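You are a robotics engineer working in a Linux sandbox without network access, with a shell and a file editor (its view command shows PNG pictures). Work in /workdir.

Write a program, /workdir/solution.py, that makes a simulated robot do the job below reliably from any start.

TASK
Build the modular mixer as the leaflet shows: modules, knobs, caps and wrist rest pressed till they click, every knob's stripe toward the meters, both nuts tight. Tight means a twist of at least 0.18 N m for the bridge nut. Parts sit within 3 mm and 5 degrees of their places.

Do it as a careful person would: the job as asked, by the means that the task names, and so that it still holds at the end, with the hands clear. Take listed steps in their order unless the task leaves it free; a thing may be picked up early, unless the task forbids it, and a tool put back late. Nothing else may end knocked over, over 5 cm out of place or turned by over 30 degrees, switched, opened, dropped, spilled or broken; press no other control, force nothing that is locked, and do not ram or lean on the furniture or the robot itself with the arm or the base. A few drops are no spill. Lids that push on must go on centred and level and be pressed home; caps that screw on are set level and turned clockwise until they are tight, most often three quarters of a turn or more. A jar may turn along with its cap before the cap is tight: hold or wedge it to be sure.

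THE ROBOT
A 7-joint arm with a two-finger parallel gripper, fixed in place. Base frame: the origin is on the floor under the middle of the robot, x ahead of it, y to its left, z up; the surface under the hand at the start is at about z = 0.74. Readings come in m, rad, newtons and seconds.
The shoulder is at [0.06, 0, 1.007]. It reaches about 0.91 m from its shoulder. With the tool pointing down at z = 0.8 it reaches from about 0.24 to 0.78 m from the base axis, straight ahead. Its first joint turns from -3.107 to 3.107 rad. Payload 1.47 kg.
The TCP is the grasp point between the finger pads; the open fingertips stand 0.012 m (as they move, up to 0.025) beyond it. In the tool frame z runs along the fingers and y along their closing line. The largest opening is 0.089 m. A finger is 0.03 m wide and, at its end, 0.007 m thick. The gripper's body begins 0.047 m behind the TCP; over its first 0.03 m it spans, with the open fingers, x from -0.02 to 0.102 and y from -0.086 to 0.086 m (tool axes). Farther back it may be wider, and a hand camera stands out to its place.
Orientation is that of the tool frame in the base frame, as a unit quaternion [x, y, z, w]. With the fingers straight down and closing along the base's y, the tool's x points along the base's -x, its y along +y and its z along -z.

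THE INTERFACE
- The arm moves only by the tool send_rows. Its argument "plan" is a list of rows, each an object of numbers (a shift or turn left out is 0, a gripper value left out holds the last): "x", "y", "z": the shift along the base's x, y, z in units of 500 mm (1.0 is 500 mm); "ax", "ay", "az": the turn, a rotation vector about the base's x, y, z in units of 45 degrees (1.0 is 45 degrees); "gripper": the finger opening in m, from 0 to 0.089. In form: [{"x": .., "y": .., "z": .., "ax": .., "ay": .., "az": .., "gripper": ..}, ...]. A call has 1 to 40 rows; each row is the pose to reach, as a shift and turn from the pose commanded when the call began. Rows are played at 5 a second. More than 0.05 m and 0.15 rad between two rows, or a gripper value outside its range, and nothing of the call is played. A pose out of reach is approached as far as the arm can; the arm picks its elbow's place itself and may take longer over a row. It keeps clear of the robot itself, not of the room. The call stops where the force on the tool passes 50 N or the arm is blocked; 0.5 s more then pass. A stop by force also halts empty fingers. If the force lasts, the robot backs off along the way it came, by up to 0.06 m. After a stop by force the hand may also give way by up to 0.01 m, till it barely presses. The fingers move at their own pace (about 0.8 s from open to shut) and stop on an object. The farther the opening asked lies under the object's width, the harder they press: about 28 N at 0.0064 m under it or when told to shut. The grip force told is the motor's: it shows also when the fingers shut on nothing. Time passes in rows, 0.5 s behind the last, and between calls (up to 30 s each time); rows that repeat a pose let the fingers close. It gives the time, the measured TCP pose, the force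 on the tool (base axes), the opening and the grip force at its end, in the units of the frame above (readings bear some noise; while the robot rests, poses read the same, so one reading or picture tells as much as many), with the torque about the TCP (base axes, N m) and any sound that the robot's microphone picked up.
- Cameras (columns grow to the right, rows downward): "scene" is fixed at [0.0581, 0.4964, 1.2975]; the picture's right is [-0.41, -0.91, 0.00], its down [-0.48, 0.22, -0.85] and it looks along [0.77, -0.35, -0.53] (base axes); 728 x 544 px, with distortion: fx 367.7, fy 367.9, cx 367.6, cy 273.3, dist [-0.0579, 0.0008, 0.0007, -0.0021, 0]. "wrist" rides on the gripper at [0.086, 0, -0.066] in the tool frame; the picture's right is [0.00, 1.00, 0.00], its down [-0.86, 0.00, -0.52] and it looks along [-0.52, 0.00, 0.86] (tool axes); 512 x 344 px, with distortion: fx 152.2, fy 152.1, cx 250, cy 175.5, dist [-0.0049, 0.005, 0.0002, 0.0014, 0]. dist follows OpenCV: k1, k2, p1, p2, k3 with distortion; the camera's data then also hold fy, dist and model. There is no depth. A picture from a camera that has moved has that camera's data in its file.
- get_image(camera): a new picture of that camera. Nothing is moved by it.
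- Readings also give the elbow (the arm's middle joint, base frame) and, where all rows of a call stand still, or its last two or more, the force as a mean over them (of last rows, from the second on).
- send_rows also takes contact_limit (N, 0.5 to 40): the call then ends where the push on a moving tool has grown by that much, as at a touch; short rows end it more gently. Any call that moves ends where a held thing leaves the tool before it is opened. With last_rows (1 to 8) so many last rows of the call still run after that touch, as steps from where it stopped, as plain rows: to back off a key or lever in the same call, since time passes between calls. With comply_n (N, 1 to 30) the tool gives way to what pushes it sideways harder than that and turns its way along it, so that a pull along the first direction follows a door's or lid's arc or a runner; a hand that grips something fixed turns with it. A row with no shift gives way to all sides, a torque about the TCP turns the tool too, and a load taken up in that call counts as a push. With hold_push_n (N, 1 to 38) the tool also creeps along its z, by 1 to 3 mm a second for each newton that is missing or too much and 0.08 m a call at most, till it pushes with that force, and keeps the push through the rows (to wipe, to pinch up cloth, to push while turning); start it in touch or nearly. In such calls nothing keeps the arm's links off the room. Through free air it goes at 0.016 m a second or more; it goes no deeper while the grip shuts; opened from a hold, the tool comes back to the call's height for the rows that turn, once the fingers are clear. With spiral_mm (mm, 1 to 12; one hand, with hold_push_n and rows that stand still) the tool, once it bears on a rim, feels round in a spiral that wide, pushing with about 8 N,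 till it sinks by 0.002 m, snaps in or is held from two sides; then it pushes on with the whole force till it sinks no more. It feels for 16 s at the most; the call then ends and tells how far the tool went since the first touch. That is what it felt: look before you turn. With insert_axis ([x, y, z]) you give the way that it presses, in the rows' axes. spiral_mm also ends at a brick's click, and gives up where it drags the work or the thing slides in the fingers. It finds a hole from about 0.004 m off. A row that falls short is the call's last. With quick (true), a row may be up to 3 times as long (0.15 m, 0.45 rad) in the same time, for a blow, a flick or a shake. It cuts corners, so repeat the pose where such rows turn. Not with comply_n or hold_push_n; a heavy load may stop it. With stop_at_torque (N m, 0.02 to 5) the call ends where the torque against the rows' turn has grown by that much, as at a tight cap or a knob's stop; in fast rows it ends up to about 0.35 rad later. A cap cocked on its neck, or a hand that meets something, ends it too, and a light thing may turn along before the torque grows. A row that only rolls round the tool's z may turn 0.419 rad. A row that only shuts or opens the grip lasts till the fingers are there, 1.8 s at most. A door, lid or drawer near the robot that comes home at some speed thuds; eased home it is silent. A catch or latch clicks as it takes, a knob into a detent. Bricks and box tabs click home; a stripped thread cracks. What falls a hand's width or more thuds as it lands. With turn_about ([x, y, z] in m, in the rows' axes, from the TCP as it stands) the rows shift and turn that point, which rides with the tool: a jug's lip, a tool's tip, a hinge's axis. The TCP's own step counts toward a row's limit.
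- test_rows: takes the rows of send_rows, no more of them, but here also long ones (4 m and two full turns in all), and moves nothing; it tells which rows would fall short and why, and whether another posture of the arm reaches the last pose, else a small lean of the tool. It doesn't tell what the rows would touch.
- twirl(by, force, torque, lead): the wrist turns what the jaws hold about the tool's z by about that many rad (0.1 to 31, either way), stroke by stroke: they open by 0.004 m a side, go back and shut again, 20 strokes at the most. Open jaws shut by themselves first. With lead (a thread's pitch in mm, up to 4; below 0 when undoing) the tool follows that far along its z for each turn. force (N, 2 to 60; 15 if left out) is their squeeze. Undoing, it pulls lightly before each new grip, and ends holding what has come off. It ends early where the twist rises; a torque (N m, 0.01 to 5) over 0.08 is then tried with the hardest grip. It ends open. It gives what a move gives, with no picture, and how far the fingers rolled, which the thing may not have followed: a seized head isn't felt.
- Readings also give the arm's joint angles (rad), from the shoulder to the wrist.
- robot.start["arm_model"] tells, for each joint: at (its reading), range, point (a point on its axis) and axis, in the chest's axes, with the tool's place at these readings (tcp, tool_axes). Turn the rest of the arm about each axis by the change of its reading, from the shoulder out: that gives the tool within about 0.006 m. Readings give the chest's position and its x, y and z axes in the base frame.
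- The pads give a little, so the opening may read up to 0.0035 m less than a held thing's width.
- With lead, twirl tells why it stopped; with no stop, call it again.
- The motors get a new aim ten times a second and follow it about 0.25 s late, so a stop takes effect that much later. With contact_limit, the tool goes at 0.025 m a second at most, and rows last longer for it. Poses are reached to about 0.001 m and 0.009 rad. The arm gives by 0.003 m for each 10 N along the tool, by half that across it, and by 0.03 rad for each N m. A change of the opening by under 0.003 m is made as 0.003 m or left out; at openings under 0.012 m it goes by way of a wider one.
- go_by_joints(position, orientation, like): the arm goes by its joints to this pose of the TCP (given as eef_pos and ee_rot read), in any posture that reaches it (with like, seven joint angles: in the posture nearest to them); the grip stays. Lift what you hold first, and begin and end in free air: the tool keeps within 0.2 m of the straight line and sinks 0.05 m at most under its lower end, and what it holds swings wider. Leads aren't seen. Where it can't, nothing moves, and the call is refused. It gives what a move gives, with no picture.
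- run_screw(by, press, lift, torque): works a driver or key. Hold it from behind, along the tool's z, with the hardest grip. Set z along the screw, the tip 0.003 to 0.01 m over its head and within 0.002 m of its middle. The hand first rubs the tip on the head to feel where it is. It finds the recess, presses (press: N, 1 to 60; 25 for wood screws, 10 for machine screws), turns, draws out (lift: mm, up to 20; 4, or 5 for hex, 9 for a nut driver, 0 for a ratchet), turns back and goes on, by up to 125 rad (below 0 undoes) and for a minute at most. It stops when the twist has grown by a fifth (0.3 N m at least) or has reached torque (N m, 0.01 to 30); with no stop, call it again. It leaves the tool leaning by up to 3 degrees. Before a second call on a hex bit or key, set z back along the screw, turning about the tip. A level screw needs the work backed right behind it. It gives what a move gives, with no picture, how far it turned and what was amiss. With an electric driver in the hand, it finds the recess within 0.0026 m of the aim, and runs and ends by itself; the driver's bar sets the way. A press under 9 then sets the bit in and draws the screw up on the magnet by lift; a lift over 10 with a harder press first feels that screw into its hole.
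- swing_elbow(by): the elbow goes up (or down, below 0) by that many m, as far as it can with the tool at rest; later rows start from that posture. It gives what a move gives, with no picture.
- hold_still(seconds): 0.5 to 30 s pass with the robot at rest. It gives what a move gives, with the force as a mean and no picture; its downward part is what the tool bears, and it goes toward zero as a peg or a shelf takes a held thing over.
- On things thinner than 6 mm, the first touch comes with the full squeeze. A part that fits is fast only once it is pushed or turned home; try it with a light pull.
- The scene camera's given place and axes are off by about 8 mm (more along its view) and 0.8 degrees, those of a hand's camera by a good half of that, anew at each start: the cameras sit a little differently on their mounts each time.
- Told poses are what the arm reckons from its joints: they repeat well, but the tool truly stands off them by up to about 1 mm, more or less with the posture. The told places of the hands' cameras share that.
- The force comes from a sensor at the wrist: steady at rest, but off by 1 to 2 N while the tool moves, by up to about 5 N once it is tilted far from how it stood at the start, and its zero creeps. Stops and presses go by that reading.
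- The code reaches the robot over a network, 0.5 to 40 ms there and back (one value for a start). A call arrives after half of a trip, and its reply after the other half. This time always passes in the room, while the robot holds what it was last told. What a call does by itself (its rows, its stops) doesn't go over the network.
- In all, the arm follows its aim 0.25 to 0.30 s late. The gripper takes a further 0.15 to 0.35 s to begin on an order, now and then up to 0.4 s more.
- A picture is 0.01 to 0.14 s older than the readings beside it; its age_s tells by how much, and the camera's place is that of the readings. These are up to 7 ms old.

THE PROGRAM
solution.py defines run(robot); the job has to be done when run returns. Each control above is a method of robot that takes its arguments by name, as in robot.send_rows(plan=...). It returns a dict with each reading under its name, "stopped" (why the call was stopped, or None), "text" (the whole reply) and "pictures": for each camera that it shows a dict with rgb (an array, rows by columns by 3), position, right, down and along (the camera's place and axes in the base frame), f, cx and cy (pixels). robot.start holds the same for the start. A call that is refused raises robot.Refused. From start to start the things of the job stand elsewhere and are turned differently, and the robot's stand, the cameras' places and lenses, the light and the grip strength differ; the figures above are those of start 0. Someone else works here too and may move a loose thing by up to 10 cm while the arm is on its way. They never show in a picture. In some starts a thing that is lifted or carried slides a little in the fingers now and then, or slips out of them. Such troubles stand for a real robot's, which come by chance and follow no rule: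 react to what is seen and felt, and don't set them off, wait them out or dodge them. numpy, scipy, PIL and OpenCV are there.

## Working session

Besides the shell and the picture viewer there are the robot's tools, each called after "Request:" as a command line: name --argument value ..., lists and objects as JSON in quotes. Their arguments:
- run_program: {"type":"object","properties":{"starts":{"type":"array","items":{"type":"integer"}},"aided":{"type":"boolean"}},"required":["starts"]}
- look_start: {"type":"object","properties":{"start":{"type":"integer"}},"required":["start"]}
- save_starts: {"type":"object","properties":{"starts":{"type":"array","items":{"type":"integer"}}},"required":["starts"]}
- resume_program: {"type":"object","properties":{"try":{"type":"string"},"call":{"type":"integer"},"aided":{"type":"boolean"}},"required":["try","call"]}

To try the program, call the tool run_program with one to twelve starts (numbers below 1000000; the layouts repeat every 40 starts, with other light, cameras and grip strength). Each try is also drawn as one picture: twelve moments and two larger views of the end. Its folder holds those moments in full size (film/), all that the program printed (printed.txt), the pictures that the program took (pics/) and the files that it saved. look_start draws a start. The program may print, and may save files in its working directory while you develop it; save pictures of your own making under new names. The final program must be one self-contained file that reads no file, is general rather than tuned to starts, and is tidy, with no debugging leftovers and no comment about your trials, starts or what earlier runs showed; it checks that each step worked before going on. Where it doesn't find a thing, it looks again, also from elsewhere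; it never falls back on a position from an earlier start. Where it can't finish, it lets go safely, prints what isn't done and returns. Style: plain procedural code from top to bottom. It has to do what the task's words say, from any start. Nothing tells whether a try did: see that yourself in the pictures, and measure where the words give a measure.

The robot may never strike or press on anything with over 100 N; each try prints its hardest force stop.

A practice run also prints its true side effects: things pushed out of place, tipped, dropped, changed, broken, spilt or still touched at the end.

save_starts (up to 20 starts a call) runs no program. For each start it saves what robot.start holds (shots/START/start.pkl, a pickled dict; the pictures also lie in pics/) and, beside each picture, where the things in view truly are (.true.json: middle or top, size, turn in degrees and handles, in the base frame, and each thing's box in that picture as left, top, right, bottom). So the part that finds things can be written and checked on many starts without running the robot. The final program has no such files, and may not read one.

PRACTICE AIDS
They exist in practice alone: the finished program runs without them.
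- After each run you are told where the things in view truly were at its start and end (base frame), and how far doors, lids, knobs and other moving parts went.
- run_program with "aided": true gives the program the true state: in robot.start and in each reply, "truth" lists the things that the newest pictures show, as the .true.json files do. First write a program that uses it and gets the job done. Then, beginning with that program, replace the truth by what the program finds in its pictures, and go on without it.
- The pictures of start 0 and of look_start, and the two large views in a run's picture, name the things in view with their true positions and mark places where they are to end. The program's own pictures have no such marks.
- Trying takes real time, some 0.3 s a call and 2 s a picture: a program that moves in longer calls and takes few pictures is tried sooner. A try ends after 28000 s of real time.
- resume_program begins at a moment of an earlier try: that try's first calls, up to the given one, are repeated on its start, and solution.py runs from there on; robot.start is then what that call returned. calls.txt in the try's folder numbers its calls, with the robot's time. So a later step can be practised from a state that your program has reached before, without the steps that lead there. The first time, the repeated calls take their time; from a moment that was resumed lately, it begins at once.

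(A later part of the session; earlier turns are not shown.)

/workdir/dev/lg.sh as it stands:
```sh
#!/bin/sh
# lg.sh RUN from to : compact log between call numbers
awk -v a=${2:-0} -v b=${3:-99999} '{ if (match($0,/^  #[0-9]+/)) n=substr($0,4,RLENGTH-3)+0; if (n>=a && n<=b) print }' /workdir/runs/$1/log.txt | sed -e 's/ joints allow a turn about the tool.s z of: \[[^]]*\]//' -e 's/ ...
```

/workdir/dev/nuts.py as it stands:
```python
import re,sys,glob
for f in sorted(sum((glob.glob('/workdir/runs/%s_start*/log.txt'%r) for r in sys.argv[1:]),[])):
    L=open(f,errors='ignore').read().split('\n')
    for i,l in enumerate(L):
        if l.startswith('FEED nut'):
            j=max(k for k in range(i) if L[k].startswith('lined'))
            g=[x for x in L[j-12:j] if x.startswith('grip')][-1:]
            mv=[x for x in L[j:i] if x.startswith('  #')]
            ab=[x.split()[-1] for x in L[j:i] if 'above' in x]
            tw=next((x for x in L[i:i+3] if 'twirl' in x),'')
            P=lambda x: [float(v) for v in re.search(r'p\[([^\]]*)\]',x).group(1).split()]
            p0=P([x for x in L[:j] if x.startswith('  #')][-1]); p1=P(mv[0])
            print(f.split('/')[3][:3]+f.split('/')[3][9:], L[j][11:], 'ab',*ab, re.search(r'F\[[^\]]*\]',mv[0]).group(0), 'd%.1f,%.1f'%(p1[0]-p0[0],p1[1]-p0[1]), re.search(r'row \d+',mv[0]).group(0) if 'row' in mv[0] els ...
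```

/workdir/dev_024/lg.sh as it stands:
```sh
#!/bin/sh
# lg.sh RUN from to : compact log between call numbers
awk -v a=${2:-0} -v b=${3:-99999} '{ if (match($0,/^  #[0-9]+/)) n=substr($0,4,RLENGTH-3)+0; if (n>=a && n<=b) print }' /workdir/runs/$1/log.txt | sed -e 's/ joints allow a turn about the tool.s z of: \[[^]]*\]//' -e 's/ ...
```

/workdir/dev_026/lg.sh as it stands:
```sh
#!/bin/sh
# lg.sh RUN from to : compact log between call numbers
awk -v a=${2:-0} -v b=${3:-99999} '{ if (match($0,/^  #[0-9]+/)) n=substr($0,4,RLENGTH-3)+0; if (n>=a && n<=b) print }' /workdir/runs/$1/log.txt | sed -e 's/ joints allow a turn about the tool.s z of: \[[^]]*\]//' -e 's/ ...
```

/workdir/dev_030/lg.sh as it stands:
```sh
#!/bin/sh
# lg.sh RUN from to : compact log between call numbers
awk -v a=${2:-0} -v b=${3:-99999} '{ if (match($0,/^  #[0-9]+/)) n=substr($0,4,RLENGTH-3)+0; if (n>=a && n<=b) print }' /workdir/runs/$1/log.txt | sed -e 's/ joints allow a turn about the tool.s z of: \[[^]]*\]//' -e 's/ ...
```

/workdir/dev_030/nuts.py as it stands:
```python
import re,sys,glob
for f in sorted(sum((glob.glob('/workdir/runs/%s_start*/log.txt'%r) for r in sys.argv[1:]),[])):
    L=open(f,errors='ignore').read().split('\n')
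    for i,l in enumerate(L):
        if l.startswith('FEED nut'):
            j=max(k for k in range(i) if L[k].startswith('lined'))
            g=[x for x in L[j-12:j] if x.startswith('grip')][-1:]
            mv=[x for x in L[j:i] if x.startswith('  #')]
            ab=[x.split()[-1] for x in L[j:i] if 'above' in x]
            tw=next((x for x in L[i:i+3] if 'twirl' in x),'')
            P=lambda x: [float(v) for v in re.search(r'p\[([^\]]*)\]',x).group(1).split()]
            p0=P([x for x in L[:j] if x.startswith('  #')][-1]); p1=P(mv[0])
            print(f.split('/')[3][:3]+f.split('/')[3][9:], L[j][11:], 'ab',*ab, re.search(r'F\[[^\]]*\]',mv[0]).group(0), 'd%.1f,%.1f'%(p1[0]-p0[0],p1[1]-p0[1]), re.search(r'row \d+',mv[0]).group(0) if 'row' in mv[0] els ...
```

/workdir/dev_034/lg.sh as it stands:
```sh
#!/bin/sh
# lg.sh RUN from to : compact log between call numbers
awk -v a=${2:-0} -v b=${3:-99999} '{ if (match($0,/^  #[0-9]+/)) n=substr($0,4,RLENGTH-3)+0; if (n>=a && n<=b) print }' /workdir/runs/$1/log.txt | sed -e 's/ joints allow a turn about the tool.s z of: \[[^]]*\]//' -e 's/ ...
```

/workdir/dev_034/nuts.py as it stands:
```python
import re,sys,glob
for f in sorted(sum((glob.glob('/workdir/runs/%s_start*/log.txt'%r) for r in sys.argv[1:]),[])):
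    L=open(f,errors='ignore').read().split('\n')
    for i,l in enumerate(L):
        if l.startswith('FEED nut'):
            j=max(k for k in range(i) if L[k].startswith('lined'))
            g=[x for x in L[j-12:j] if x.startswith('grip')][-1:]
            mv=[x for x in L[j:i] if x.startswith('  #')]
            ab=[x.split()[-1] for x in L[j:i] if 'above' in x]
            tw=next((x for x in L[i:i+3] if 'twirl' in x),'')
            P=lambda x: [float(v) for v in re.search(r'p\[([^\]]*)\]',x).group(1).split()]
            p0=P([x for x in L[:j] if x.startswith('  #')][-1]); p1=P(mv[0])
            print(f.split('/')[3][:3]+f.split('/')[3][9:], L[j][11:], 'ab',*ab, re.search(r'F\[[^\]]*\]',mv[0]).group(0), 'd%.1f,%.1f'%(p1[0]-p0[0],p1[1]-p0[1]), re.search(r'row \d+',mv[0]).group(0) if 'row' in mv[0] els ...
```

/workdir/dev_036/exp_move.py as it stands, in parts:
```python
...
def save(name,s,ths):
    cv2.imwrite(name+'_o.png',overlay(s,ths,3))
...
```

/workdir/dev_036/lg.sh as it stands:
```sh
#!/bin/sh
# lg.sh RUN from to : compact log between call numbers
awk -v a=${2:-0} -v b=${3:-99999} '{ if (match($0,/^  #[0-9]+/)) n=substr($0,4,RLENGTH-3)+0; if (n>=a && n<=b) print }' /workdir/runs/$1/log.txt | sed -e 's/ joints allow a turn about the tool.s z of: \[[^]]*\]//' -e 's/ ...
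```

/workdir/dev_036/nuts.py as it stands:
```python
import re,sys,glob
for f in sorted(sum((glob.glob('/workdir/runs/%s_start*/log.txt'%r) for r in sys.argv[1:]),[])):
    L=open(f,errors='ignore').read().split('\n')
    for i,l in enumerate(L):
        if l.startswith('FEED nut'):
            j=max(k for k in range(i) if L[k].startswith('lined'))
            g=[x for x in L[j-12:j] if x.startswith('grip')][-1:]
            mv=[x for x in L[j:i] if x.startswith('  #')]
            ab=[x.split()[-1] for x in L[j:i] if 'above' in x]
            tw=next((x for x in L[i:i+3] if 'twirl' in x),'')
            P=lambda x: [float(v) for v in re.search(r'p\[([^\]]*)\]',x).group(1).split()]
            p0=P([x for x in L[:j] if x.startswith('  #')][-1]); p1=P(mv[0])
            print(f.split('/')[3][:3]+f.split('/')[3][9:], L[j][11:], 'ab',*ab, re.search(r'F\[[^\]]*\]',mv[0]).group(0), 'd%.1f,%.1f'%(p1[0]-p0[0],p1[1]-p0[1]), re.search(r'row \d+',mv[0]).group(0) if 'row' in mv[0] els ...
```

```bash
cd /workdir; ls runs/036_start302/film | head -20; python3 - <<'E'
from PIL import Image
import glob
fs=sorted(glob.glob('/workdir/runs/036_start*/film.png'))
im=Image.open(fs[0]); print(im.size)
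W,H=im.size
out=Image.new('RGB',(4*400,3*300))
for i,f in enumerate(fs):
    im=Image.open(f).convert('RGB'); W,H=im.size
    c=im.crop((W//2,H-int(W/2*0.75),W,H)).resize((400,300))
    out.paste(c,((i%4)*400,(i//4)*300))
out.save('/workdir/v/ends036.png')
E
grep -E "PRESS|FEED|tamp" runs/036_start302/log.txt | head -40; python3 dev/nuts.py 036 | tail -26
```

```text
00_0s.png
01_53s.png
02_113s.png
03_168s.png
04_239s.png
05_338s.png
06_420s.png
07_587s.png
08_820s.png
09_1111s.png
10_1235s.png
11_1442s.png
(1280, 1000)
FEED module2.guitar True
PRESS module2.guitar True : snap
FEED module1.master True
PRESS module1.master True : snap
FEED module3.mic True
PRESS module3.mic True : snap
FEED module4.line True
PRESS module4.line True : snap
FEED knob10.blue True
PRESS knob10.blue True : snap
FEED knob12.blue True
PRESS knob12.blue True : snap
FEED knob6.red True
PRESS knob6.red True : snap
FEED knob11.blue True
PRESS knob11.blue True : snap
FEED knob9.blue True
PRESS knob9.blue True : snap
FEED knob8.red True
PRESS knob8.red True : snap
FEED knob5.red True
PRESS knob5.red True : snap
FEED knob7.red True
PRESS knob7.red True : snap
FEED cap13.white True
PRESS cap13.white True : snap
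FEED cap14.white True
PRESS cap14.white True : snap
FEED cap15.white True
PRESS cap15.white True : snap
FEED cap16.white True
PRESS cap16.white True : snap
FEED bridge17.None True
tamp bridge17.None -1.2
PRESS bridge17.None True 
FEED rest18.None True
tamp rest18.None 0.9
PRESS rest18.None True : snap
FEED nut19.gold True
tamp nut19.gold 0.3
036290 (-0.7 -0.8 14.8|-0.3 -0.1 -0.3) ab 11.2 7.5 7.5 7.5 F[-0.7 0.9 -0.2] d0.2,0.1 row 4 g 1.0 -0.3 -0.5 
036290 (-0.1 1.0 13.6|-0.1 0.1 -0.1) ab 10.9 10.9 6.8 6.8 6.8 F[-0.8 0.8 0.2] d0.4,-0.3 row 4 g 1.0 -0.2 -0.8 
036293 (-0.1 0.2 13.9|-0.1 -0.0 -0.2) ab 9.9 6.0 6.0 6.0 F[-0.7 -0.3 0.2] d0.6,0.1 row 5 g -0.1 0.1 -0.3 
036293 (0.2 0.2 14.1|0.0 -0.2 -0.0) ab 7.3 7.3 7.3 F[0.6 -0.8 -0.3] d0.6,-0.8 row 6 g 0.7 -0.1 -1.0 
036294 (-0.2 -0.9 14.3|-0.4 0.0 -0.2) ab 7.2 7.2 7.2 F[-0.5 -0.6 0.6] d-0.7,0.6 row 6 g 1.3 0.5 -0.6 
036294 (0.2 0.2 13.4|0.1 -0.1 -0.2) ab 11.7 7.6 7.6 7.6 F[-1.2 0.4 1.3] d0.3,0.0 row 3 g 2.0 0.6 -1.0 
036295 (0.9 0.2 13.9|-0.1 -0.5 0.1) ab 6.8 6.8 6.8 F[0.3 1.1 0.2] d-0.5,-0.2 row 6 g 0.1 -0.1 -0.3 
036295 (0.1 -0.7 13.9|-0.1 0.4 0.2) ab 7.4 7.4 7.4 F[-1.4 -1.3 0.8] d-0.2,-1.0 row 5 g 0.5 -0.1 -1.0 
036296 (-0.7 -0.1 14.2|0.2 -0.1 -0.2) ab 7.1 7.1 7.1 F[0.8 0.1 0.3] d0.4,0.3 row 6 g 0.7 0.3 -0.3 
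036296 (0.0 0.7 13.5|-0.2 -0.0 0.3) ab 8.2 7.6 7.6 F[0.7 0.6 -0.8] d0.5,0.7 row 5 g 1.8 0.2 -0.8 
036297 (-0.3 0.3 13.8|0.0 -0.0 -0.2) ab 6.9 6.8 6.9 F[0.1 -0.2 0.4] d0.7,-0.1 row 6 g 0.8 0.2 -0.5 
036297 (-0.2 0.2 13.9|0.2 -0.2 -0.0) ab 7.2 7.2 7.2 F[0.2 -0.8 0.9] d0.5,-0.6 row 6 g 0.8 0.3 -0.8 
036298 (0.3 0.0 14.0|0.0 0.0 0.1) ab 11.0 7.3 7.3 7.3 F[0.9 -1.0 0.3] d0.3,-0.4 row 5 g 0.5 0.0 -0.5 
036298 (-0.0 0.2 13.6|-0.2 0.1 -0.0) ab 7.2 7.2 7.2 F[0.4 -0.7 0.3] d0.7,-0.1 row 6 g -0.0 0.1 -0.4 
036299 (-0.4 -0.0 14.1|-0.4 -0.2 -0.2) ab 7.5 7.4 7.4 F[-0.1 0.5 -0.6] d0.6,0.4 row 5 g 1.5 0.1 -0.9 
036299 (-0.4 0.1 14.3|0.1 0.1 -0.1) ab 11.4 7.2 7.2 7.3 F[-0.2 0.5 -0.3] d0.8,0.4 row 4 g 1.7 -0.0 -0.9 
036300 (0.4 0.1 13.5|0.2 -0.0 -0.1) ab 6.9 6.9 6.9 F[-1.3 0.2 -1.1] d-0.3,0.0 row 6 g 0.9 0.1 -0.6 
036300 (-0.1 -0.1 13.5|-0.2 -0.1 0.0) ab 7.1 7.1 7.1 F[-0.6 0.2 -0.5] d-0.2,-0.3 row 6 g 1.2 -0.0 -0.5 
036301 (-0.6 0.6 14.2|-0.3 0.3 0.2) ab 11.5 7.2 7.2 7.2 F[1.1 0.0 -1.0] d0.5,0.2 row 3 g 1.2 -0.0 -1.1 
036301 (-0.3 -0.0 13.5|0.1 -0.0 -0.1) ab 10.5 6.6 6.6 6.6 F[0.5 0.6 -1.0] d0.2,0.0 row 4 g 1.0 -0.2 -0.4 
036302 (-0.3 -0.4 13.5|0.0 0.2 -0.1) ab 9.7 6.7 6.7 6.7 F[3.2 0.8 -1.2] d0.7,1.2 row 4 g 1.6 0.2 -0.8 
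036302 (0.1 0.4 14.0|0.0 -0.1 0.0) ab 8.3 9.5 5.5 5.4 5.5 F[0.3 -0.9 0.2] d0.4,-0.9 row 5 g -0.1 -0.1 -0.4 
036303 (-0.1 0.7 13.6|-0.1 -0.3 0.1) ab 10.8 6.9 6.9 6.9 F[-0.4 0.3 -0.2] d0.5,-0.3 row 5 g 1.0 0.2 -0.7 
036303 (0.4 0.2 14.0|-0.2 -0.1 0.1) ab 6.7 6.7 6.7 F[-0.6 0.6 0.4] d0.0,-0.7 row 6 g 0.9 0.1 -0.3 
```

View /workdir/v/ends036.png

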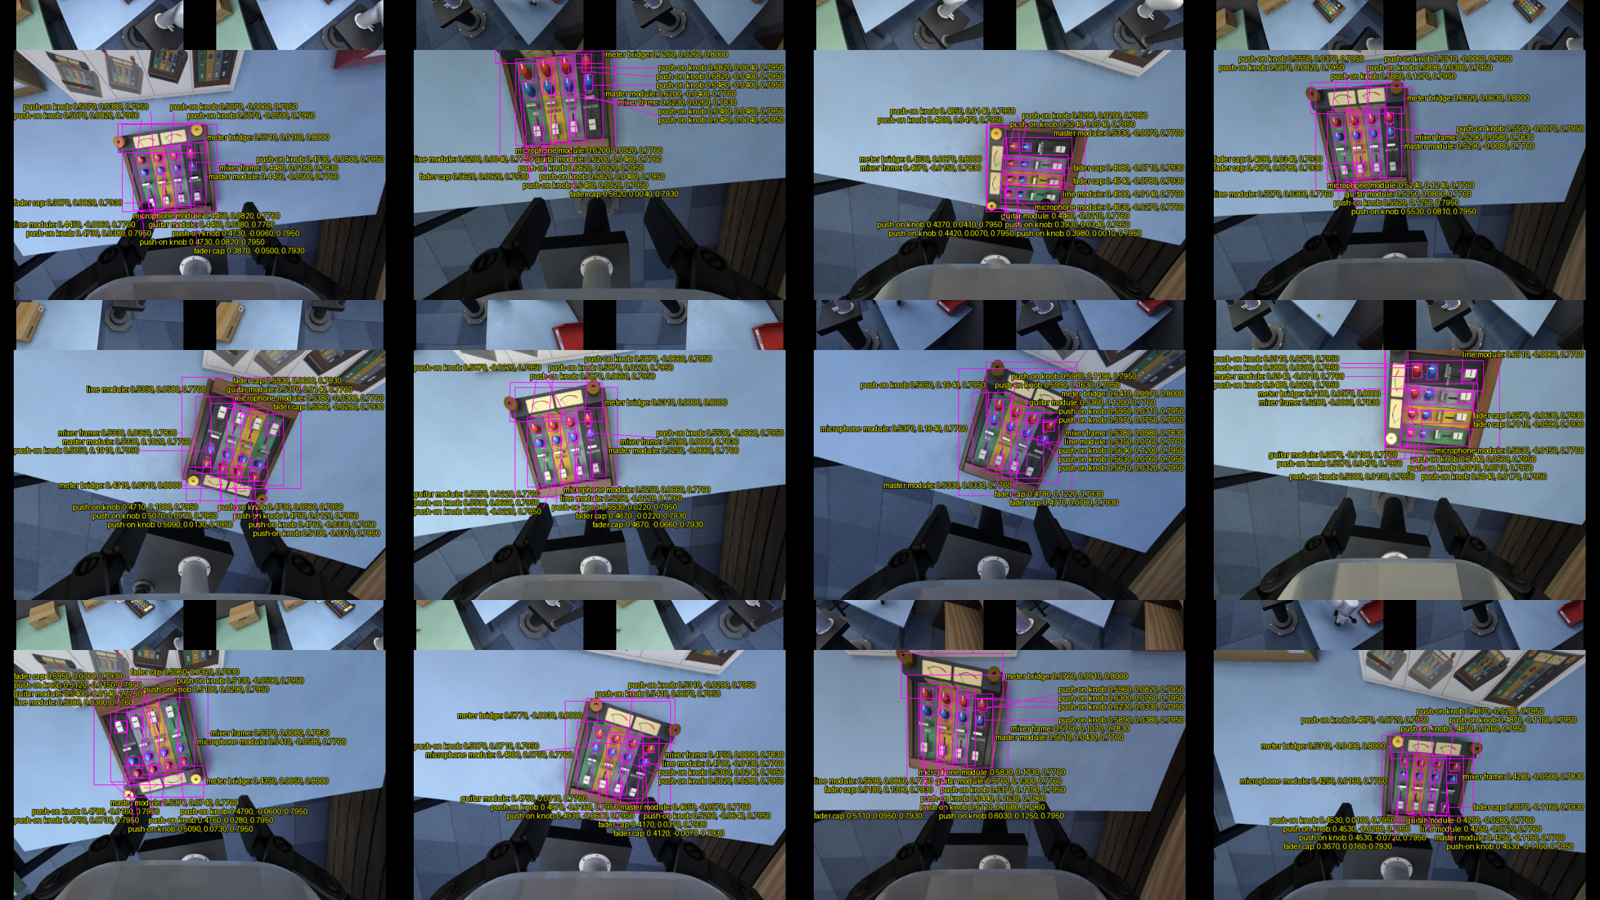

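```bash
cd /workdir; sh dev/lg.sh 036_start299 325 520 150 | grep -v "^#.*w8[89]" | cut -c1-150 | awk 'NR>=1' | grep -v "^inspect" | sed -n 1,175p
```

```text
frame @329 0.71 (0.2 0.0 -0.0|0.0 -0.0 0.0) 
frame @329 0.74 (0.2 0.0 -0.0|0.0 -0.0 0.0) 
stripe @329 knob5.red 0.1 
stripe @329 knob12.blue -0.3 
ADVANCE cap13.white tries 0 call 329
confirm @331 cap13.white True 0.64 (414.1 28.5 740.0|40.3 0.0 0.0) moved 0.2 
PLAN cap13.white cost 0.01 w24 tilt 0 spin 0.6 seat (-66.0 -60.0 45.0|0.0 0.0 0.0) 0.4s
#332 12 t786 p[412.6 27.9 803.5] F[-0.3 0.6 -0.9] Tz-0.01 w70.8 g0
LOSE cap13.white (409.3 24.1 740.0|39.3 0.0 -0.0) call 333 by ['advance', 'pick', 'confirm']
confirm @333 cap13.white False 0.44 None  
RECOVER ['cap13.white'] call 333
FOUND 1s mount (-0.3 0.4 -9.1|-0.2 0.3 -0.4) missing []
frame0.None (629.4 -5.7 740.0|5.9 -0.0 0.0) 
cap13.white (415.8 29.5 740.0|40.2 -0.0 -0.0) 
confirm @341 cap13.white True 0.71 (415.3 29.3 740.0|38.8 -0.0 0.0) moved 2.0 
ADVANCE cap14.white tries 0 call 341
confirm @345 cap14.white True 0.80 (490.7 -204.7 740.0|4.3 0.0 -0.0) moved 0.0 
PLAN cap14.white cost 0.01 w24 tilt 0 spin 0.5 seat (-66.0 -60.0 45.0|0.0 0.0 0.0) 0.4s
#346 9 t821 p[489.7 -204.3 804.2] F[0.2 0.2 -0.9] Tz-0.01 w70.8 g0
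confirm @347 cap14.white True 0.68 (490.3 -204.5 740.0|3.9 0.0 -0.0) moved 0.5 
#348 2 t822 p[489.5 -204.0 804.4] F[0.1 0.4 -0.7] Tz-0.02 w36.0 g0
#349 3 t824 p[489.5 -204.4 792.8] F[-0.4 0.7 -1.1] Tz-0.01 w36.0 g0
#350 6{cl6} t825 p[489.4 -204.9 769.6] F[0.0 0.7 -0.9] Tz-0.01 w36.0 g0
#351 3 t827 p[489.4 -204.9 769.6] F[0.0 0.8 -1.0] Tz-0.01 w24.0 g28
#352 14 t830 p[568.5 -72.7 836.2] F[-0.3 0.3 -1.0] Tz-0.02 w24.0 g28
frame @353 0.76 (-0.3 -0.2 -0.0|0.1 -0.0 -0.0) 
grip @353 cap14.white 0.77 change (0.1 -0.5 0.2|-0.4 -0.1 0.9) 
#354 2 t832 p[568.7 -72.9 829.1] F[-0.2 0.8 -0.9] Tz-0.01 w24.0 g28
#355 2 t833 p[568.7 -72.9 829.2] F[-0.2 0.8 -1.0] Tz-0.01 w24.0 g28
#356 2 t834 p[568.7 -72.9 829.2] F[-0.3 0.7 -0.9] Tz0.00 w24.0 g28
#357 2 t835 p[568.6 -72.8 829.2] F[-0.2 0.6 -0.9] Tz-0.01 w24.0 g28
lined True (0.2 0.2 14.2|0.3 -0.4 -0.2)
#358 10{cl3} t836 p[568.3 -72.6 822.3] F[-0.6 1.1 -0.6] Tz-0.01 w24.0 g28 stopped in row 6: TOUCH
above 7.3
#359 6{hp8} t838 p[568.3 -71.9 814.6] F[-5.0 3.7 8.5] Tz0.00 w24.0 g27 heard: snap
above -0.4
FEED cap14.white True
#360 3 t840 p[568.3 -72.0 814.7] F[-0.2 0.9 -0.9] Tz-0.01 w33.5 g0
#361 4 t842 p[568.5 -73.6 849.8] F[-0.4 0.8 -0.9] Tz-0.02 w33.5 g0
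PRESS cap14.white True : snap
ADVANCE cap16.white tries 0 call 361
confirm @363 cap16.white True 0.92 (459.5 -259.6 740.0|-22.3 0.0 0.0) moved 4.4 
PLAN cap16.white cost 0.00 w24 tilt 0 spin 0.2 seat (66.0 -60.0 45.0|0.0 0.0 0.0) 0.4s
#364 8 t851 p[458.5 -259.8 803.6] F[-0.1 0.7 -1.0] Tz-0.01 w70.8 g0
confirm @365 cap16.white True 0.74 (459.4 -259.6 740.0|-24.5 0.0 -0.0) moved 0.1 
#366 2 t852 p[459.2 -260.3 803.6] F[0.2 0.9 -1.2] Tz-0.01 w36.0 g0
#367 3 t853 p[459.4 -260.1 793.1] F[-0.2 0.4 -1.2] Tz-0.02 w36.0 g0
#368 2 t854 p[459.2 -259.9 793.2] F[-0.3 0.7 -1.0] Tz-0.01 w36.0 g0
#369 6{cl6} t856 p[458.8 -259.5 768.9] F[-0.3 0.5 -1.0] Tz-0.02 w36.0 g0
#370 3 t858 p[458.8 -259.5 769.0] F[-0.6 0.6 -0.8] Tz-0.02 w24.4 g28
#371 22 t863 p[700.6 -58.8 836.1] F[0.1 0.8 -1.2] Tz-0.01 w24.4 g28
frame @372 0.76 (-0.1 0.3 -0.0|-0.2 -0.0 0.0) 
grip @372 cap16.white 0.69 change (-0.3 -0.3 1.1|0.1 0.8 0.4) 
#373 2 t864 p[700.6 -59.0 828.9] F[-0.2 0.7 -0.9] Tz-0.01 w24.4 g28
#374 2 t865 p[700.2 -58.9 828.7] F[-0.1 0.7 -0.9] Tz-0.01 w24.4 g28
lined True (-0.3 0.1 13.7|-0.0 -0.0 -0.1)
#375 10{cl3} t868 p[700.9 -59.0 815.5] F[-0.4 0.8 -0.2] Tz-0.01 w24.4 g28 stopped in row 10: TOUCH
above 0.5
#376 6{hp12} t869 p[700.8 -58.7 814.1] F[-8.4 2.0 11.8] Tz-0.01 w24.4 g28 heard: snap
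FEED cap16.white True
#377 3 t871 p[700.8 -58.7 814.0] F[0.0 0.7 -1.1] Tz-0.01 w33.5 g0
#378 4 t873 p[700.7 -58.5 845.7] F[-0.2 0.8 -1.2] Tz-0.01 w33.5 g0
PRESS cap16.white True : snap
ADVANCE cap13.white tries 2 call 378
confirm @380 cap13.white True 0.79 (416.1 29.4 740.0|38.5 0.0 0.0) moved 0.1 
PLAN cap13.white cost 0.01 w24 tilt 0 spin 0.6 seat (-22.0 -60.0 45.0|0.0 0.0 0.0) 0.3s
#381 9 t883 p[415.8 29.0 804.2] F[-0.2 0.4 -0.9] Tz-0.01 w70.8 g0
confirm @382 cap13.white True 0.68 (416.5 30.0 740.0|38.2 0.0 0.0) moved 0.7 
#383 2 t885 p[415.7 29.0 804.3] F[-0.3 0.4 -0.9] Tz-0.01 w35.6 g0
#384 3 t886 p[415.6 29.0 793.1] F[-0.2 1.0 -1.0] Tz-0.01 w35.6 g0
#385 6{cl6} t888 p[415.5 29.4 769.1] F[0.0 0.7 -1.1] Tz-0.01 w35.6 g0
#386 3 t889 p[415.5 29.3 769.1] F[0.1 0.7 -1.0] Tz-0.01 w24.0 g28
#387 19 t894 p[612.1 -67.7 836.5] F[-0.3 0.5 -0.8] Tz-0.01 w24.0 g28
frame @388 0.76 (0.1 -0.3 -0.0|0.1 0.0 0.0) 
grip @388 cap13.white 0.77 change (-1.1 0.0 -0.2|0.2 -0.8 -0.0) 
#389 2 t895 p[612.7 -68.6 828.0] F[-0.2 0.4 -1.1] Tz-0.01 w24.0 g28
#390 2 t896 p[613.5 -68.1 827.9] F[-0.1 0.8 -1.3] Tz-0.01 w24.0 g28
#391 2 t897 p[612.8 -68.8 827.7] F[-0.1 0.8 -1.4] Tz-0.01 w24.0 g28
#392 2 t898 p[613.5 -67.8 827.8] F[-0.4 0.7 -1.1] Tz-0.01 w24.0 g28
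lined True (0.5 0.3 14.2|0.1 0.0 -0.0)
#393 10{cl3} t900 p[613.1 -68.1 815.4] F[-0.2 0.4 -0.5] Tz-0.01 w24.0 g28 stopped in row 9: TOUCH
above 1.8
#394 6{hp12} t902 p[613.0 -68.1 814.6] F[-6.7 1.7 12.3] Tz-0.01 w24.0 g28 heard: snap
FEED cap13.white True
#395 3 t904 p[613.0 -68.1 814.6] F[-0.1 0.5 -0.9] Tz-0.01 w33.5 g0
#396 4 t905 p[612.7 -68.1 847.0] F[-0.4 0.6 -1.5] Tz-0.02 w33.5 g0
PRESS cap13.white True : snap
ADVANCE cap15.white tries 0 call 396
confirm @398 cap15.white True 0.87 (673.0 -379.0 740.0|-107.8 0.0 -0.0) moved 0.1 
PLAN cap15.white cost 0.16 w16 tilt 12 spin 0.3 land (520.0 -328.0 740.0|-107.8 0.0 -0.0) side [ 0.  0. -1.] 0.9s
#399 7 t915 p[668.0 -377.7 806.1] F[-0.4 0.5 -1.0] Tz-0.03 w62.8 g0
confirm @400 cap15.white True 0.82 (673.0 -379.2 740.0|-107.5 0.0 -0.0) moved 0.2 
#401 2 t916 p[668.0 -377.8 806.2] F[-0.7 0.5 -0.9] Tz-0.02 w27.6 g0
#402 2 t917 p[668.5 -378.0 796.4] F[-0.4 0.3 -0.9] Tz-0.02 w27.6 g0
#403 7{cl6} t919 p[668.1 -378.4 771.3] F[-0.5 0.1 -0.9] Tz-0.01 w27.6 g0
#404 3 t921 p[668.1 -378.3 771.4] F[-0.5 0.0 -1.0] Tz0.00 w15.9 g28
#405 16 t925 p[515.2 -326.7 788.9] F[-0.7 0.6 -0.9] Tz-0.02 w15.9 g28
#406 12{cl3} t928 p[515.6 -327.1 771.3] F[-0.4 0.2 -0.6] Tz-0.01 w15.9 g28 stopped in row 12: TOUCH
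#407 3 t930 p[515.6 -327.1 771.3] F[-0.4 0.3 -1.0] Tz-0.02 w25.2 g0
#408 4 t931 p[515.6 -326.7 811.4] F[-0.4 0.6 -1.0] Tz-0.02 w25.2 g0
ADVANCE cap15.white tries 1 call 408
confirm @410 cap15.white True 0.96 (520.0 -328.2 740.0|-109.4 0.0 -0.0) moved 0.1 
PLAN cap15.white cost 0.03 w24 tilt 0 spin -1.3 seat (22.0 -60.0 45.0|0.0 0.0 0.0) 0.3s
#411 18 t939 p[519.5 -328.4 804.1] F[-0.1 0.7 -1.1] Tz-0.01 w70.4 g0
confirm @412 cap15.white True 0.69 (520.1 -328.6 740.0|-105.7 -0.0 -0.0) moved 0.5 
#413 2 t941 p[518.9 -328.8 804.1] F[-0.2 0.4 -1.0] Tz-0.02 w35.6 g0
#414 3 t942 p[519.1 -329.1 792.4] F[-0.2 0.6 -0.8] Tz-0.01 w35.6 g0
#415 6{cl6} t944 p[519.3 -328.9 768.7] F[-0.1 0.5 -0.9] Tz-0.01 w35.6 g0
#416 3 t946 p[519.2 -328.9 768.7] F[-0.2 0.4 -1.0] Tz-0.01 w24.4 g28
#417 21 t951 p[656.5 -64.2 835.7] F[-0.1 1.4 -1.0] Tz-0.01 w24.4 g28
frame @418 0.73 (-0.6 0.0 -0.0|0.3 0.0 -0.0) 
grip @418 cap15.white 0.51 change (-4.1 -0.0 0.7|-0.2 0.7 0.2) 
#419 2 t952 p[660.3 -63.9 836.8] F[-0.6 0.5 -1.0] Tz-0.01 w24.4 g28
frame @420 0.73 (0.3 -0.1 -0.0|-0.3 -0.0 -0.0) 
grip @420 cap15.white 0.75 change (-0.5 0.1 4.9|-0.3 -0.1 -0.1) 
#421 2 t953 p[661.2 -63.0 833.4] F[-0.2 0.7 -1.3] Tz-0.01 w24.4 g28
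#422 2 t954 p[661.2 -62.8 833.6] F[-0.3 1.0 -1.1] Tz-0.01 w24.4 g28
#423 2 t955 p[661.0 -63.6 833.5] F[-0.3 0.7 -0.9] Tz-0.02 w24.4 g28
#424 2 t956 p[661.0 -63.6 833.4] F[-0.1 0.7 -1.2] Tz-0.01 w24.4 g27
lined True (-0.1 -0.3 13.6|0.2 -0.1 0.3)
#425 10{cl3} t959 p[661.6 -63.2 822.7] F[-0.2 0.9 -0.3] Tz-0.01 w24.4 g28 stopped in row 9: TOUCH
above 2.9
#426 6{hp12} t960 p[663.4 -63.6 822.2] F[-1.9 1.2 11.0] Tz-0.01 w24.4 g28
above 2.4
#427 6{hp18} t962 p[665.4 -62.6 813.3] F[3.7 1.1 5.6] Tz-0.02 w24.0 g28
above -6.6
#428 6{hp24} t964 p[666.7 -62.7 812.9] F[-5.0 2.0 24.4] Tz-0.01 w24.0 g28
above -7.0
#429 6{hp3} t966 p[664.9 -62.6 813.3] F[7.9 0.4 3.3] Tz-0.02 w24.0 g28
#430 6{hp24} t967 p[665.5 -62.8 812.8] F[-2.0 1.6 23.2] Tz-0.02 w24.0 g28
above -7.1
#431 6{hp3} t969 p[665.1 -63.3 813.3] F[8.3 1.9 3.0] Tz-0.03 w24.0 g28
#432 6{hp24} t971 p[665.6 -63.8 812.9] F[-2.1 2.6 23.2] Tz-0.01 w24.0 g28
above -7.0
#433 6{hp3} t973 p[665.3 -64.0 813.3] F[5.7 0.8 2.9] Tz-0.03 w24.0 g29
#434 6{hp24} t974 p[666.5 -64.1 813.0] F[-4.3 2.9 22.8] Tz-0.01 w24.0 g28
above -6.9
#435 6{hp3} t976 p[665.3 -63.3 813.6] F[6.0 0.0 1.5] Tz-0.02 w24.0 g28
#436 6{hp24} t978 p[666.7 -63.2 812.9] F[-5.6 1.5 23.4] Tz-0.02 w24.0 g28
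above -7.0
FEED cap15.white True
#437 3 t980 p[666.9 -63.0 813.6] F[-0.5 0.7 -0.7] Tz-0.02 w33.5 g0
#438 4 t982 p[661.4 -63.6 834.3] F[-0.3 0.7 -1.2] Tz-0.02 w33.5 g0
#439 2 t983 p[661.5 -63.2 837.7] F[-0.1 0.9 -1.2] Tz-0.02 w33.5 g0
#440 2 t984 p[656.5 -63.4 837.3] F[-0.4 0.7 -1.1] Tz-0.02 w0.0 g23
#441 5{cl3} t986 p[656.9 -63.0 825.4] F[-0.7 0.7 1.0] Tz-0.02 w0.0 g22
#442 6{hp20} t987 p[658.6 -63.5 824.8] F[-7.8 1.8 19.6] Tz0.00 w0.0 g22
#443 6{hp28} t989 p[660.4 -63.7 824.4] F[-8.6 1.6 27.0] Tz0.00 w0.0 g22
#444 2 t990 p[656.2 -63.1 833.9] F[0.1 0.7 -1.3] Tz-0.02 w0.0 g23
tamp cap15.white -1.7
PRESS cap15.white False 
ADVANCE cap15.white tries 2 call 444
confirm @450 cap15.white True 0.54 (647.0 -63.6 787.9|57.2 74.4 50.0) moved 0.6 
PLAN cap15.white cost 0.48 w16 tilt 10 spin -1.3 land (512.1 -209.0 748.0|7.1 90.0 0.0) side [1. 0. 0.] 0.9s
#451 11 t1013 p[649.2 -63.4 852.0] F[-0.4 0.4 -1.1] Tz-0.02 w62.8 g0
LOSE cap15.white (643.0 -67.2 787.9|58.0 74.4 50.0) call 452 by ['advance', 'pick', 'confirm']
confirm @452 cap15.white False 0.54 None  
RECOVER ['cap15.white'] call 452
FOUND 5s mount (-0.3 0.4 -9.1|-0.2 0.3 -0.4) missing []
frame0.None (628.9 -6.1 740.0|5.8 -0.0 0.0) 
cap15.white (827.4 -110.0 752.0|-179.3 -0.0 -90.0) 
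LOSE cap15.white (833.7 -110.9 748.0|-92.9 90.0 0.0) call 466 by ['recover', 'inspect', 'confirm']
confirm @466 cap15.white False 0.38 None  
RECOVER ['cap15.white'] call 466
FOUND 15s mount (-0.3 0.4 -9.1|-0.2 0.3 -0.4) missing []
frame0.None (628.9 -6.1 740.0|5.8 -0.0 0.0) 
cap15.white (668.7 -63.2 784.7|4.9 -0.0 0.0) 
confirm @478 cap15.white True 0.87 (668.9 -63.1 784.7|5.5 -0.0 -0.0) moved 0.0 
ADVANCE cap15.white tries 5 call 478
confirm @486 cap15.white True 0.88 (668.9 -63.1 784.3|5.4 -0.9 0.5) moved 0.4 
PLAN cap15.white cost 0.00 w24 tilt 1 spin 0.2 land (472.0 -88.0 740.0|5.4 -0.0 0.0) side [ 0.  0. -1.] 0.6s
#487 20 t1126 p[667.2 -63.9 848.5] F[-0.3 0.5 -0.9] Tz-0.01 w70.8 g0
confirm @488 cap15.white True 0.86 (669.0 -63.2 784.3|4.5 -0.9 0.5) moved 0.1 
#489 2 t1128 p[667.2 -63.9 848.4] F[-0.2 0.4 -1.2] Tz-0.01 w36.0 g0
#490 3 t1129 p[667.6 -64.0 837.1] F[-0.1 0.3 -1.0] Tz-0.01 w36.0 g0
```

```bash
cd /workdir; python3 - <<'E'
import glob,re,collections
import numpy as np
rows=[]
for f in sorted(glob.glob('runs/03[02456]_start*/log.txt')):
    L=open(f).read().splitlines()
    for i,l in enumerate(L):
        m=re.match(r'grip @(\d+) ([a-z]+)\d+\.\S+ ([-\d.]+) change \((\S+) (\S+) (\S+)\|(\S+) (\S+) (\S+)\)',l)
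        if m:
            nxt=[]
            for k in L[i+1:i+60]:
                if k.startswith('grip'): nxt.append('G');break
                if 'spiral' in k: nxt.append('S')
                if k.startswith(('FEED','PRESS')): nxt.append(k.split()[0][0]+k.split()[2][0])
                if k.startswith('ADVANCE'): break
            rows.append((f[5:17],int(m[1]),m[2],float(m[3]),*[float(m[j]) for j in range(4,10)],' '.join(nxt)))
for k in ('module','knob','cap','bridge','rest','nut'):
    a=np.array([r[3:10] for r in rows if r[2]==k]); print(k,len(a),'match p5,50',np.percentile(a[:,0],[1,5,50]).round(2),'x mean sd',a[:,1].mean().round(2),a[:,1].std().round(2),'|x|>2.2',(abs(a[:,1])>2.2).sum(),'z>2',(a[:,3]>2).sum())
for r in rows:
    if abs(r[4])>2.2 or r[6]>2.5 or r[3]<0.5 and r[2] in('knob','cap'): print(*r)
E
```

```text
module 242 match p5,50 [0.55 0.61 0.73] x mean sd 0.35 0.63 |x|>2.2 2 z>2 19
knob 483 match p5,50 [0.61 0.68 0.79] x mean sd -0.36 0.57 |x|>2.2 3 z>2 0
cap 325 match p5,50 [0.52 0.6  0.75] x mean sd -0.3 1.12 |x|>2.2 22 z>2 1
bridge 58 match p5,50 [0.67 0.75 0.85] x mean sd -0.1 0.24 |x|>2.2 0 z>2 4
rest 58 match p5,50 [0.66 0.68 0.81] x mean sd -0.02 0.55 |x|>2.2 1 z>2 2
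nut 116 match p5,50 [0.6  0.64 0.75] x mean sd 0.77 0.66 |x|>2.2 2 z>2 0
030_start237 250 knob 0.68 -3.0 -0.2 -0.1 -0.1 0.4 0.4 S FT PT
030_start240 41 module 0.63 0.4 0.2 3.6 -0.0 0.3 0.1 FT PT
030_start241 388 bridge 0.8 -0.5 0.4 4.3 0.1 -0.1 -1.0 FT PT
030_start241 453 nut 0.73 3.4 0.1 0.3 0.0 2.5 -0.1 S S FT
030_start243 404 rest 0.77 0.2 0.4 3.8 -0.2 -0.5 0.4 FT PT
030_start244 439 bridge 0.8 -0.1 0.7 4.0 -0.0 -0.0 -1.0 FT PT
030_start245 161 knob 0.77 -2.5 0.1 0.1 -0.7 2.1 -0.3 S FT PT
030_start246 132 module 0.7 -0.5 0.1 5.7 -0.2 -0.4 -0.3 FT PT
032_start259 368 cap 0.72 3.1 0.3 0.4 -0.2 2.5 0.3 S FT PT
032_start262 395 cap 0.81 -2.3 -0.0 0.4 0.1 -5.9 0.2 G
032_start264 369 cap 0.61 2.4 -0.3 -0.1 -0.5 7.8 0.3 
032_start265 360 cap 0.6 -2.8 0.4 -0.3 -0.1 -7.1 -0.3 G
032_start268 117 module 0.66 0.9 -0.0 4.4 -0.1 0.2 -0.2 FT PT
032_start269 100 module 0.57 1.2 0.2 8.2 -0.1 1.2 0.0 FT PT
032_start269 326 cap 0.59 -2.4 0.0 -0.5 1.0 -10.1 -0.4 G
032_start269 328 cap 0.6 2.7 0.8 0.2 -0.2 9.0 0.1 G
032_start269 368 cap 0.61 2.7 0.9 0.3 -1.1 9.8 0.3 G
032_start269 416 cap 0.61 2.9 0.9 0.1 -0.8 9.4 0.4 G
034_start271 104 module 0.45 -4.3 0.1 9.2 0.2 -6.7 -0.1 G
034_start271 106 module 0.6 4.6 0.4 3.2 -0.3 6.9 -0.3 G
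034_start274 71 module 0.68 -0.1 0.0 5.2 0.0 -0.5 -0.1 FT PT
034_start275 66 module 0.63 0.9 0.1 5.4 -0.2 0.8 -0.2 FT PT
034_start275 130 module 0.53 2.2 -0.2 6.8 -0.0 1.5 -0.0 FT PT
034_start275 335 cap 0.61 -3.2 -0.0 -0.2 0.7 -9.3 -0.0 G
034_start275 337 cap 0.62 3.4 0.1 0.2 0.6 11.6 0.1 G
034_start275 390 cap 0.65 -3.1 0.0 -0.2 0.6 -8.8 -0.2 G
034_start275 392 cap 0.59 2.7 0.2 0.0 0.8 8.5 -0.1 G
034_start275 394 cap 0.63 -2.3 -0.1 -0.4 0.2 -8.8 0.1 G
034_start275 412 cap 0.65 3.3 -0.6 -0.1 0.8 9.1 -0.2 G
034_start275 416 cap 0.65 2.5 -0.6 -0.1 0.3 8.3 -0.1 
034_start275 497 nut 0.65 3.8 0.0 0.1 0.0 4.8 0.2 S FT
034_start278 66 module 0.62 0.3 0.2 6.6 -0.2 0.4 -0.1 FT PT
034_start278 85 module 0.53 -0.1 0.1 3.5 -0.2 1.0 -0.1 FT PT
034_start280 385 cap 0.49 -1.6 0.4 -0.2 0.3 -0.1 -0.5 S FT PT
034_start280 404 cap 0.39 1.2 -0.1 -3.4 -0.3 4.4 0.4 FT PT
035_start271 39 module 0.66 0.5 0.2 5.9 0.2 0.4 0.1 FT PT
035_start271 498 bridge 0.75 -0.2 0.2 2.7 0.1 0.0 -0.8 FT PT
035_start290 354 cap 0.8 2.3 -0.3 0.3 -0.7 8.5 0.2 G
036_start290 369 cap 0.82 2.9 -0.7 0.4 -0.6 11.3 0.2 G
036_start293 360 cap 0.74 2.4 -0.9 -0.2 0.5 0.7 -0.5 S FT PT
036_start293 438 rest 0.69 -3.5 -0.0 0.6 0.3 -0.1 -0.0 S FT PT
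036_start295 61 module 0.6 1.0 -0.1 4.2 0.0 2.3 -0.2 FT PT
036_start295 125 module 0.63 1.1 0.2 3.3 0.1 0.8 0.0 FT PT
036_start296 46 module 0.77 0.2 0.4 6.4 0.0 -0.0 0.1 FT PT
036_start297 350 cap 0.75 -2.4 -0.1 -0.0 0.2 -7.8 -0.4 G
036_start297 352 cap 0.78 2.3 -0.5 0.5 -0.3 9.3 -0.3 G
036_start299 418 cap 0.51 -4.1 -0.0 0.7 -0.2 0.7 0.2 G
036_start299 420 cap 0.75 -0.5 0.1 4.9 -0.3 -0.1 -0.1 FT PF
036_start299 548 rest 0.78 -0.2 -0.0 3.0 0.1 -1.1 0.1 S FT PT
036_start302 41 module 0.64 0.8 0.0 4.5 -0.2 0.7 -0.3 FT PT
036_start302 293 knob 0.65 -2.8 0.3 0.2 -0.2 2.8 0.0 G
036_start302 356 cap 0.53 -2.7 0.6 -0.2 0.0 -2.7 -0.1 S FT PT
```

```bash
cd /workdir; for r in 032_start262:395 032_start264:369 032_start265:360 032_start269:326 035_start290:354 036_start290:369 036_start297:350 034_start275:390; do echo "== $r"; n=${r#*:}; sh dev/lg.sh ${r%:*} $((n-8)) $((n+16)) 120 | grep -E "^(grip|lined|above|FEED|PRESS|PLAN)|spiral" | cut -c1-110; done; grep -n "^def search" -A32 dev/core_fit.py; grep -n "^def refine" -A48 dev/core_fit.py
```

```text
== 032_start262:395
grip @395 cap16.white 0.81 change (-2.3 -0.0 0.4|0.1 -5.9 0.2) 
grip @397 cap16.white 0.67 change (0.4 0.0 0.2|0.5 1.9 -0.1) 
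lined True (0.0 0.2 14.0|0.0 -0.1 0.1)
above 9.0
above 8.6
#401 6{hp8, 'spiral_mm': np.int64(3)} t864 p[523.4 182.9 815.0] F[1.1 -1.3 2.2] Tz0.03 w16.1 g28 the tool went
above 0.1
FEED cap16.white True
PRESS cap16.white True : snap
PLAN bridge17.None cost 0.89 w36 tilt 36 spin 1.7 land (568.0 -256.0 740.0|-92.1 -0.0 -0.0) side [ 0.  0. -1.]
== 032_start264:369
grip @363 cap16.white 0.67 change (-1.8 0.0 -0.4|1.2 -6.8 -0.5) 
grip @365 cap16.white 0.53 change (2.0 1.5 0.0|-0.3 6.8 0.4) 
grip @367 cap16.white 0.66 change (-1.1 0.1 -0.7|-0.8 -6.4 0.4) 
grip @369 cap16.white 0.61 change (2.4 -0.3 -0.1|-0.5 7.8 0.3) 
lined False 
PLAN cap15.white cost 0.00 w16 tilt 0 spin -0.1 seat (22.0 -60.0 45.0|180.0 0.0 0.0) 0.3s
grip @383 cap15.white 0.65 change (-1.9 0.6 -0.2|0.5 -5.5 -0.3) 
== 032_start265:360
grip @360 cap14.white 0.60 change (-2.8 0.4 -0.3|-0.1 -7.1 -0.3) 
grip @362 cap14.white 0.73 change (1.9 -0.0 0.3|-0.1 -1.0 -0.0) 
lined True (0.4 -0.1 13.6|0.2 -0.2 0.0)
above 2.3
above 0.3
above 0.2
FEED cap14.white True
PRESS cap14.white True : snap
PLAN bridge17.None cost 0.12 w36 tilt 24 spin -1.3 land (544.0 -280.0 740.0|26.3 0.0 -0.0) side [ 0.  0. -1.] 
== 032_start269:326
grip @326 cap15.white 0.59 change (-2.4 0.0 -0.5|1.0 -10.1 -0.4) 
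grip @328 cap15.white 0.60 change (2.7 0.8 0.2|-0.2 9.0 0.1) 
grip @330 cap15.white 0.55 change (-1.0 -0.2 -1.7|0.1 -8.8 0.0) 
grip @332 cap15.white 0.56 change (1.9 0.8 -0.0|-0.9 5.7 0.4) 
lined False 
PLAN cap14.white cost 0.00 w16 tilt 0 spin -0.1 seat (-66.0 -60.0 45.0|180.0 0.0 0.0) 0.3s
== 035_start290:354
grip @352 cap13.white 0.70 change (-1.4 -0.1 -0.5|-0.9 -8.3 0.3) 
grip @354 cap13.white 0.80 change (2.3 -0.3 0.3|-0.7 8.5 0.2) 
grip @356 cap13.white 0.83 change (-1.0 -0.0 -0.6|-0.4 -5.3 -0.0) 
lined True (-0.5 -0.6 13.2|0.3 0.1 -0.1)
above 2.8
above 1.7
FEED cap13.white True
PRESS cap13.white True : snap
PLAN cap16.white cost 0.00 w16 tilt 0 spin -0.2 seat (22.0 -60.0 45.0|180.0 0.0 0.0) 0.3s
== 036_start290:369
grip @367 cap16.white 0.73 change (-1.6 -0.1 -0.3|-0.9 -7.9 0.6) 
grip @369 cap16.white 0.82 change (2.9 -0.7 0.4|-0.6 11.3 0.2) 
grip @371 cap16.white 0.72 change (-0.8 0.8 0.6|-0.3 -0.1 -0.1) 
lined True (-0.1 -0.1 13.5|-0.1 -0.2 0.1)
above 1.1
FEED cap16.white True
PRESS cap16.white True : snap
PLAN bridge17.None cost 0.14 w36 tilt 0 spin -2.7 seat (0.0 103.0 45.0|0.0 0.0 0.0) 0.3s
== 036_start297:350
grip @350 cap16.white 0.75 change (-2.4 -0.1 -0.0|0.2 -7.8 -0.4) 
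grip @352 cap16.white 0.78 change (2.3 -0.5 0.5|-0.3 9.3 -0.3) 
grip @354 cap16.white 0.87 change (-0.4 0.1 -0.0|0.4 -1.0 0.3) 
lined True (-0.3 -0.3 14.3|0.1 -0.3 0.0)
above 7.3
above -0.1
FEED cap16.white True
PRESS cap16.white True : snap
PLAN cap14.white cost 0.92 w24 tilt 12 spin 1.4 land (544.0 -232.0 740.0|-110.3 -0.0 -0.0) side [ 0.  0. -1.] 
== 034_start275:390
grip @390 cap16.white 0.65 change (-3.1 0.0 -0.2|0.6 -8.8 -0.2) 
grip @392 cap16.white 0.59 change (2.7 0.2 0.0|0.8 8.5 -0.1) 
grip @394 cap16.white 0.63 change (-2.3 -0.1 -0.4|0.2 -8.8 0.1) 
grip @396 cap16.white 0.57 change (1.8 0.2 1.1|0.0 8.6 0.3) 
lined False 
PLAN cap16.white cost 0.00 w16 tilt 0 spin -0.4 seat (-66.0 -60.0 45.0|0.0 0.0 0.0) 0.3s
177:def search(thing, shots, spans):
178-    """Move a thing to where its edges match best; spans maps an axis (0 to 5) to how far to look."""
179-    size = MODELS[thing["kind"]]["half"].max()
180-    slopes, tables, out = [], [], 1
181-    for shot in shots:
182-        distance = np.linalg.norm(camera(shot)[:3, 3] - place_in(thing, shot)[:3, 3])
183-        reach = sum((v if i < 3 else v * size) ** 2 for i, v in spans.items()) ** 0.5
184-        out = max(out, int(min(40, 1.5 * reach * shot["k"][0, 0] / distance + 3)))
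185-    for shot in shots:
186-        points, gain, strength = edge_profiles(thing, shot, out)
187-        slopes.append(pose_slopes(points, gain, *pivot(thing, shot))[:, list(spans)])
188-        tables.append(strength / (strength + 0.25))
189-    slopes, table = np.vstack(slopes), np.vstack(tables)
190-    if len(table) < 8:
191-        return
192-    some = np.linspace(0, len(table) - 1, min(len(table), 400)).astype(int)
193-    slopes, table = slopes[some], ndimage.uniform_filter1d(table[some], 3, axis=1)
194-    counts = [int(np.clip(v * np.percentile(np.abs(s), 85) / 0.9, 1, 14)) for v, s in zip(spans.values(), slopes.T)]
195-    grid = np.stack(np.meshgrid(*[np.linspace(-v, v, 2 * n + 1) for v, n in zip(spans.values(), counts)]), -1)
196-    grid = grid.reshape(-1, len(spans))
197-    scores = np.concatenate([
198-        table[np.arange(len(table)), np.clip(np.rint(4 * (part @ slopes.T + out)).astype(int), 0, 8 * out)].mean(1)
199-        for part in np.array_split(grid, len(grid) // 2000 + 1)])
200-    step = np.zeros(6)
201-    step[list(spans)] = grid[np.argmax(scores * (1 - 0.03 * np.sum((grid / list(spans.values())) ** 2, 1)))]
202-    correct(thing, shots[0], step)
203-
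204-
205-def refine(thing, shots, freedom, camera_too=False):
206-    """Least squares on a thing's edges, for the camera's mount too if asked; returns the share of edges that match."""
207-    widths = np.maximum(np.r_[freedom, [0.004 * camera_too] * 3, [0.008 * camera_too] * 3], 1e-7)
208-    total = np.zeros(12)
209-    for radius in (1.5, 1.0, 0.7, 0.6):
205:def refine(thing, shots, freedom, camera_too=False):
206-    """Least squares on a thing's edges, for the camera's mount too if asked; returns the share of edges that match."""
207-    widths = np.maximum(np.r_[freedom, [0.004 * camera_too] * 3, [0.008 * camera_too] * 3], 1e-7)
208-    total = np.zeros(12)
209-    for radius in (1.5, 1.0, 0.7, 0.6):
210-        normal, pull, found, count = np.diag(widths ** -2.0), -total / widths ** 2, 0.0, 0
211-        for shot in shots:
212-            points, gain, strength = edge_profiles(thing, shot, 3)
213-            offsets, worth = edge_shifts(strength, radius)
214-            slopes = np.hstack([pose_slopes(points, gain, *pivot(thing, shot)),
215-                                -pose_slopes(points, gain, camera(shot)[:3, 3], camera(shot)[:3, :3])])
216-            weight = worth / (1 + (offsets / radius) ** 2) ** 2 / 0.5 ** 2
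217-            normal += slopes.T @ (slopes * weight[:, None])
218-            pull += slopes.T @ (weight * offsets)
219-            found += np.sum(worth * np.exp(-0.5 * (offsets / 0.7) ** 2))
220-            count += len(points)
221-        step = np.linalg.solve(normal, pull)
222-        total += step
223-        correct(thing, shots[0], step[:6])
224-        if camera_too:
225-            state["mount"] = state["mount"] @ pose(step[6:9], step[9:])
226-    return found / max(count, 0.25 * len(MODELS[thing["kind"]]["edges"]))
227-
228-
229-ON_TABLE = (0.005, 0.005, 0, 0, 0, 0.1)
230-ANY_WAY = (0.003, 0.003, 0.003, 0.08, 0.08, 0.08)
231-
232-
233-def fit_lying(thing, shots, span, turn):
234-    """Fit a thing that rests on a level surface."""
235-    search(thing, shots, {0: span, 1: span, 5: turn} if turn else {0: span, 1: span})
236-    return refine(thing, shots, ON_TABLE)
237-
238-
239-def fit_propped(thing, shots):
240-    """Fit the height and the tilt of a thing as well."""
241-    size = MODELS[thing["kind"]]["half"].max()
242-    for span in (0.011, 0.005):
243-        search(thing, shots, {2: span, 3: span / (size + 0.015), 4: span / (size + 0.015)})
244-        search(thing, shots, {0: 0.4 * span, 1: 0.4 * span, 5: 0.3 * span / size})
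245-    return refine(thing, shots, ANY_WAY)
```

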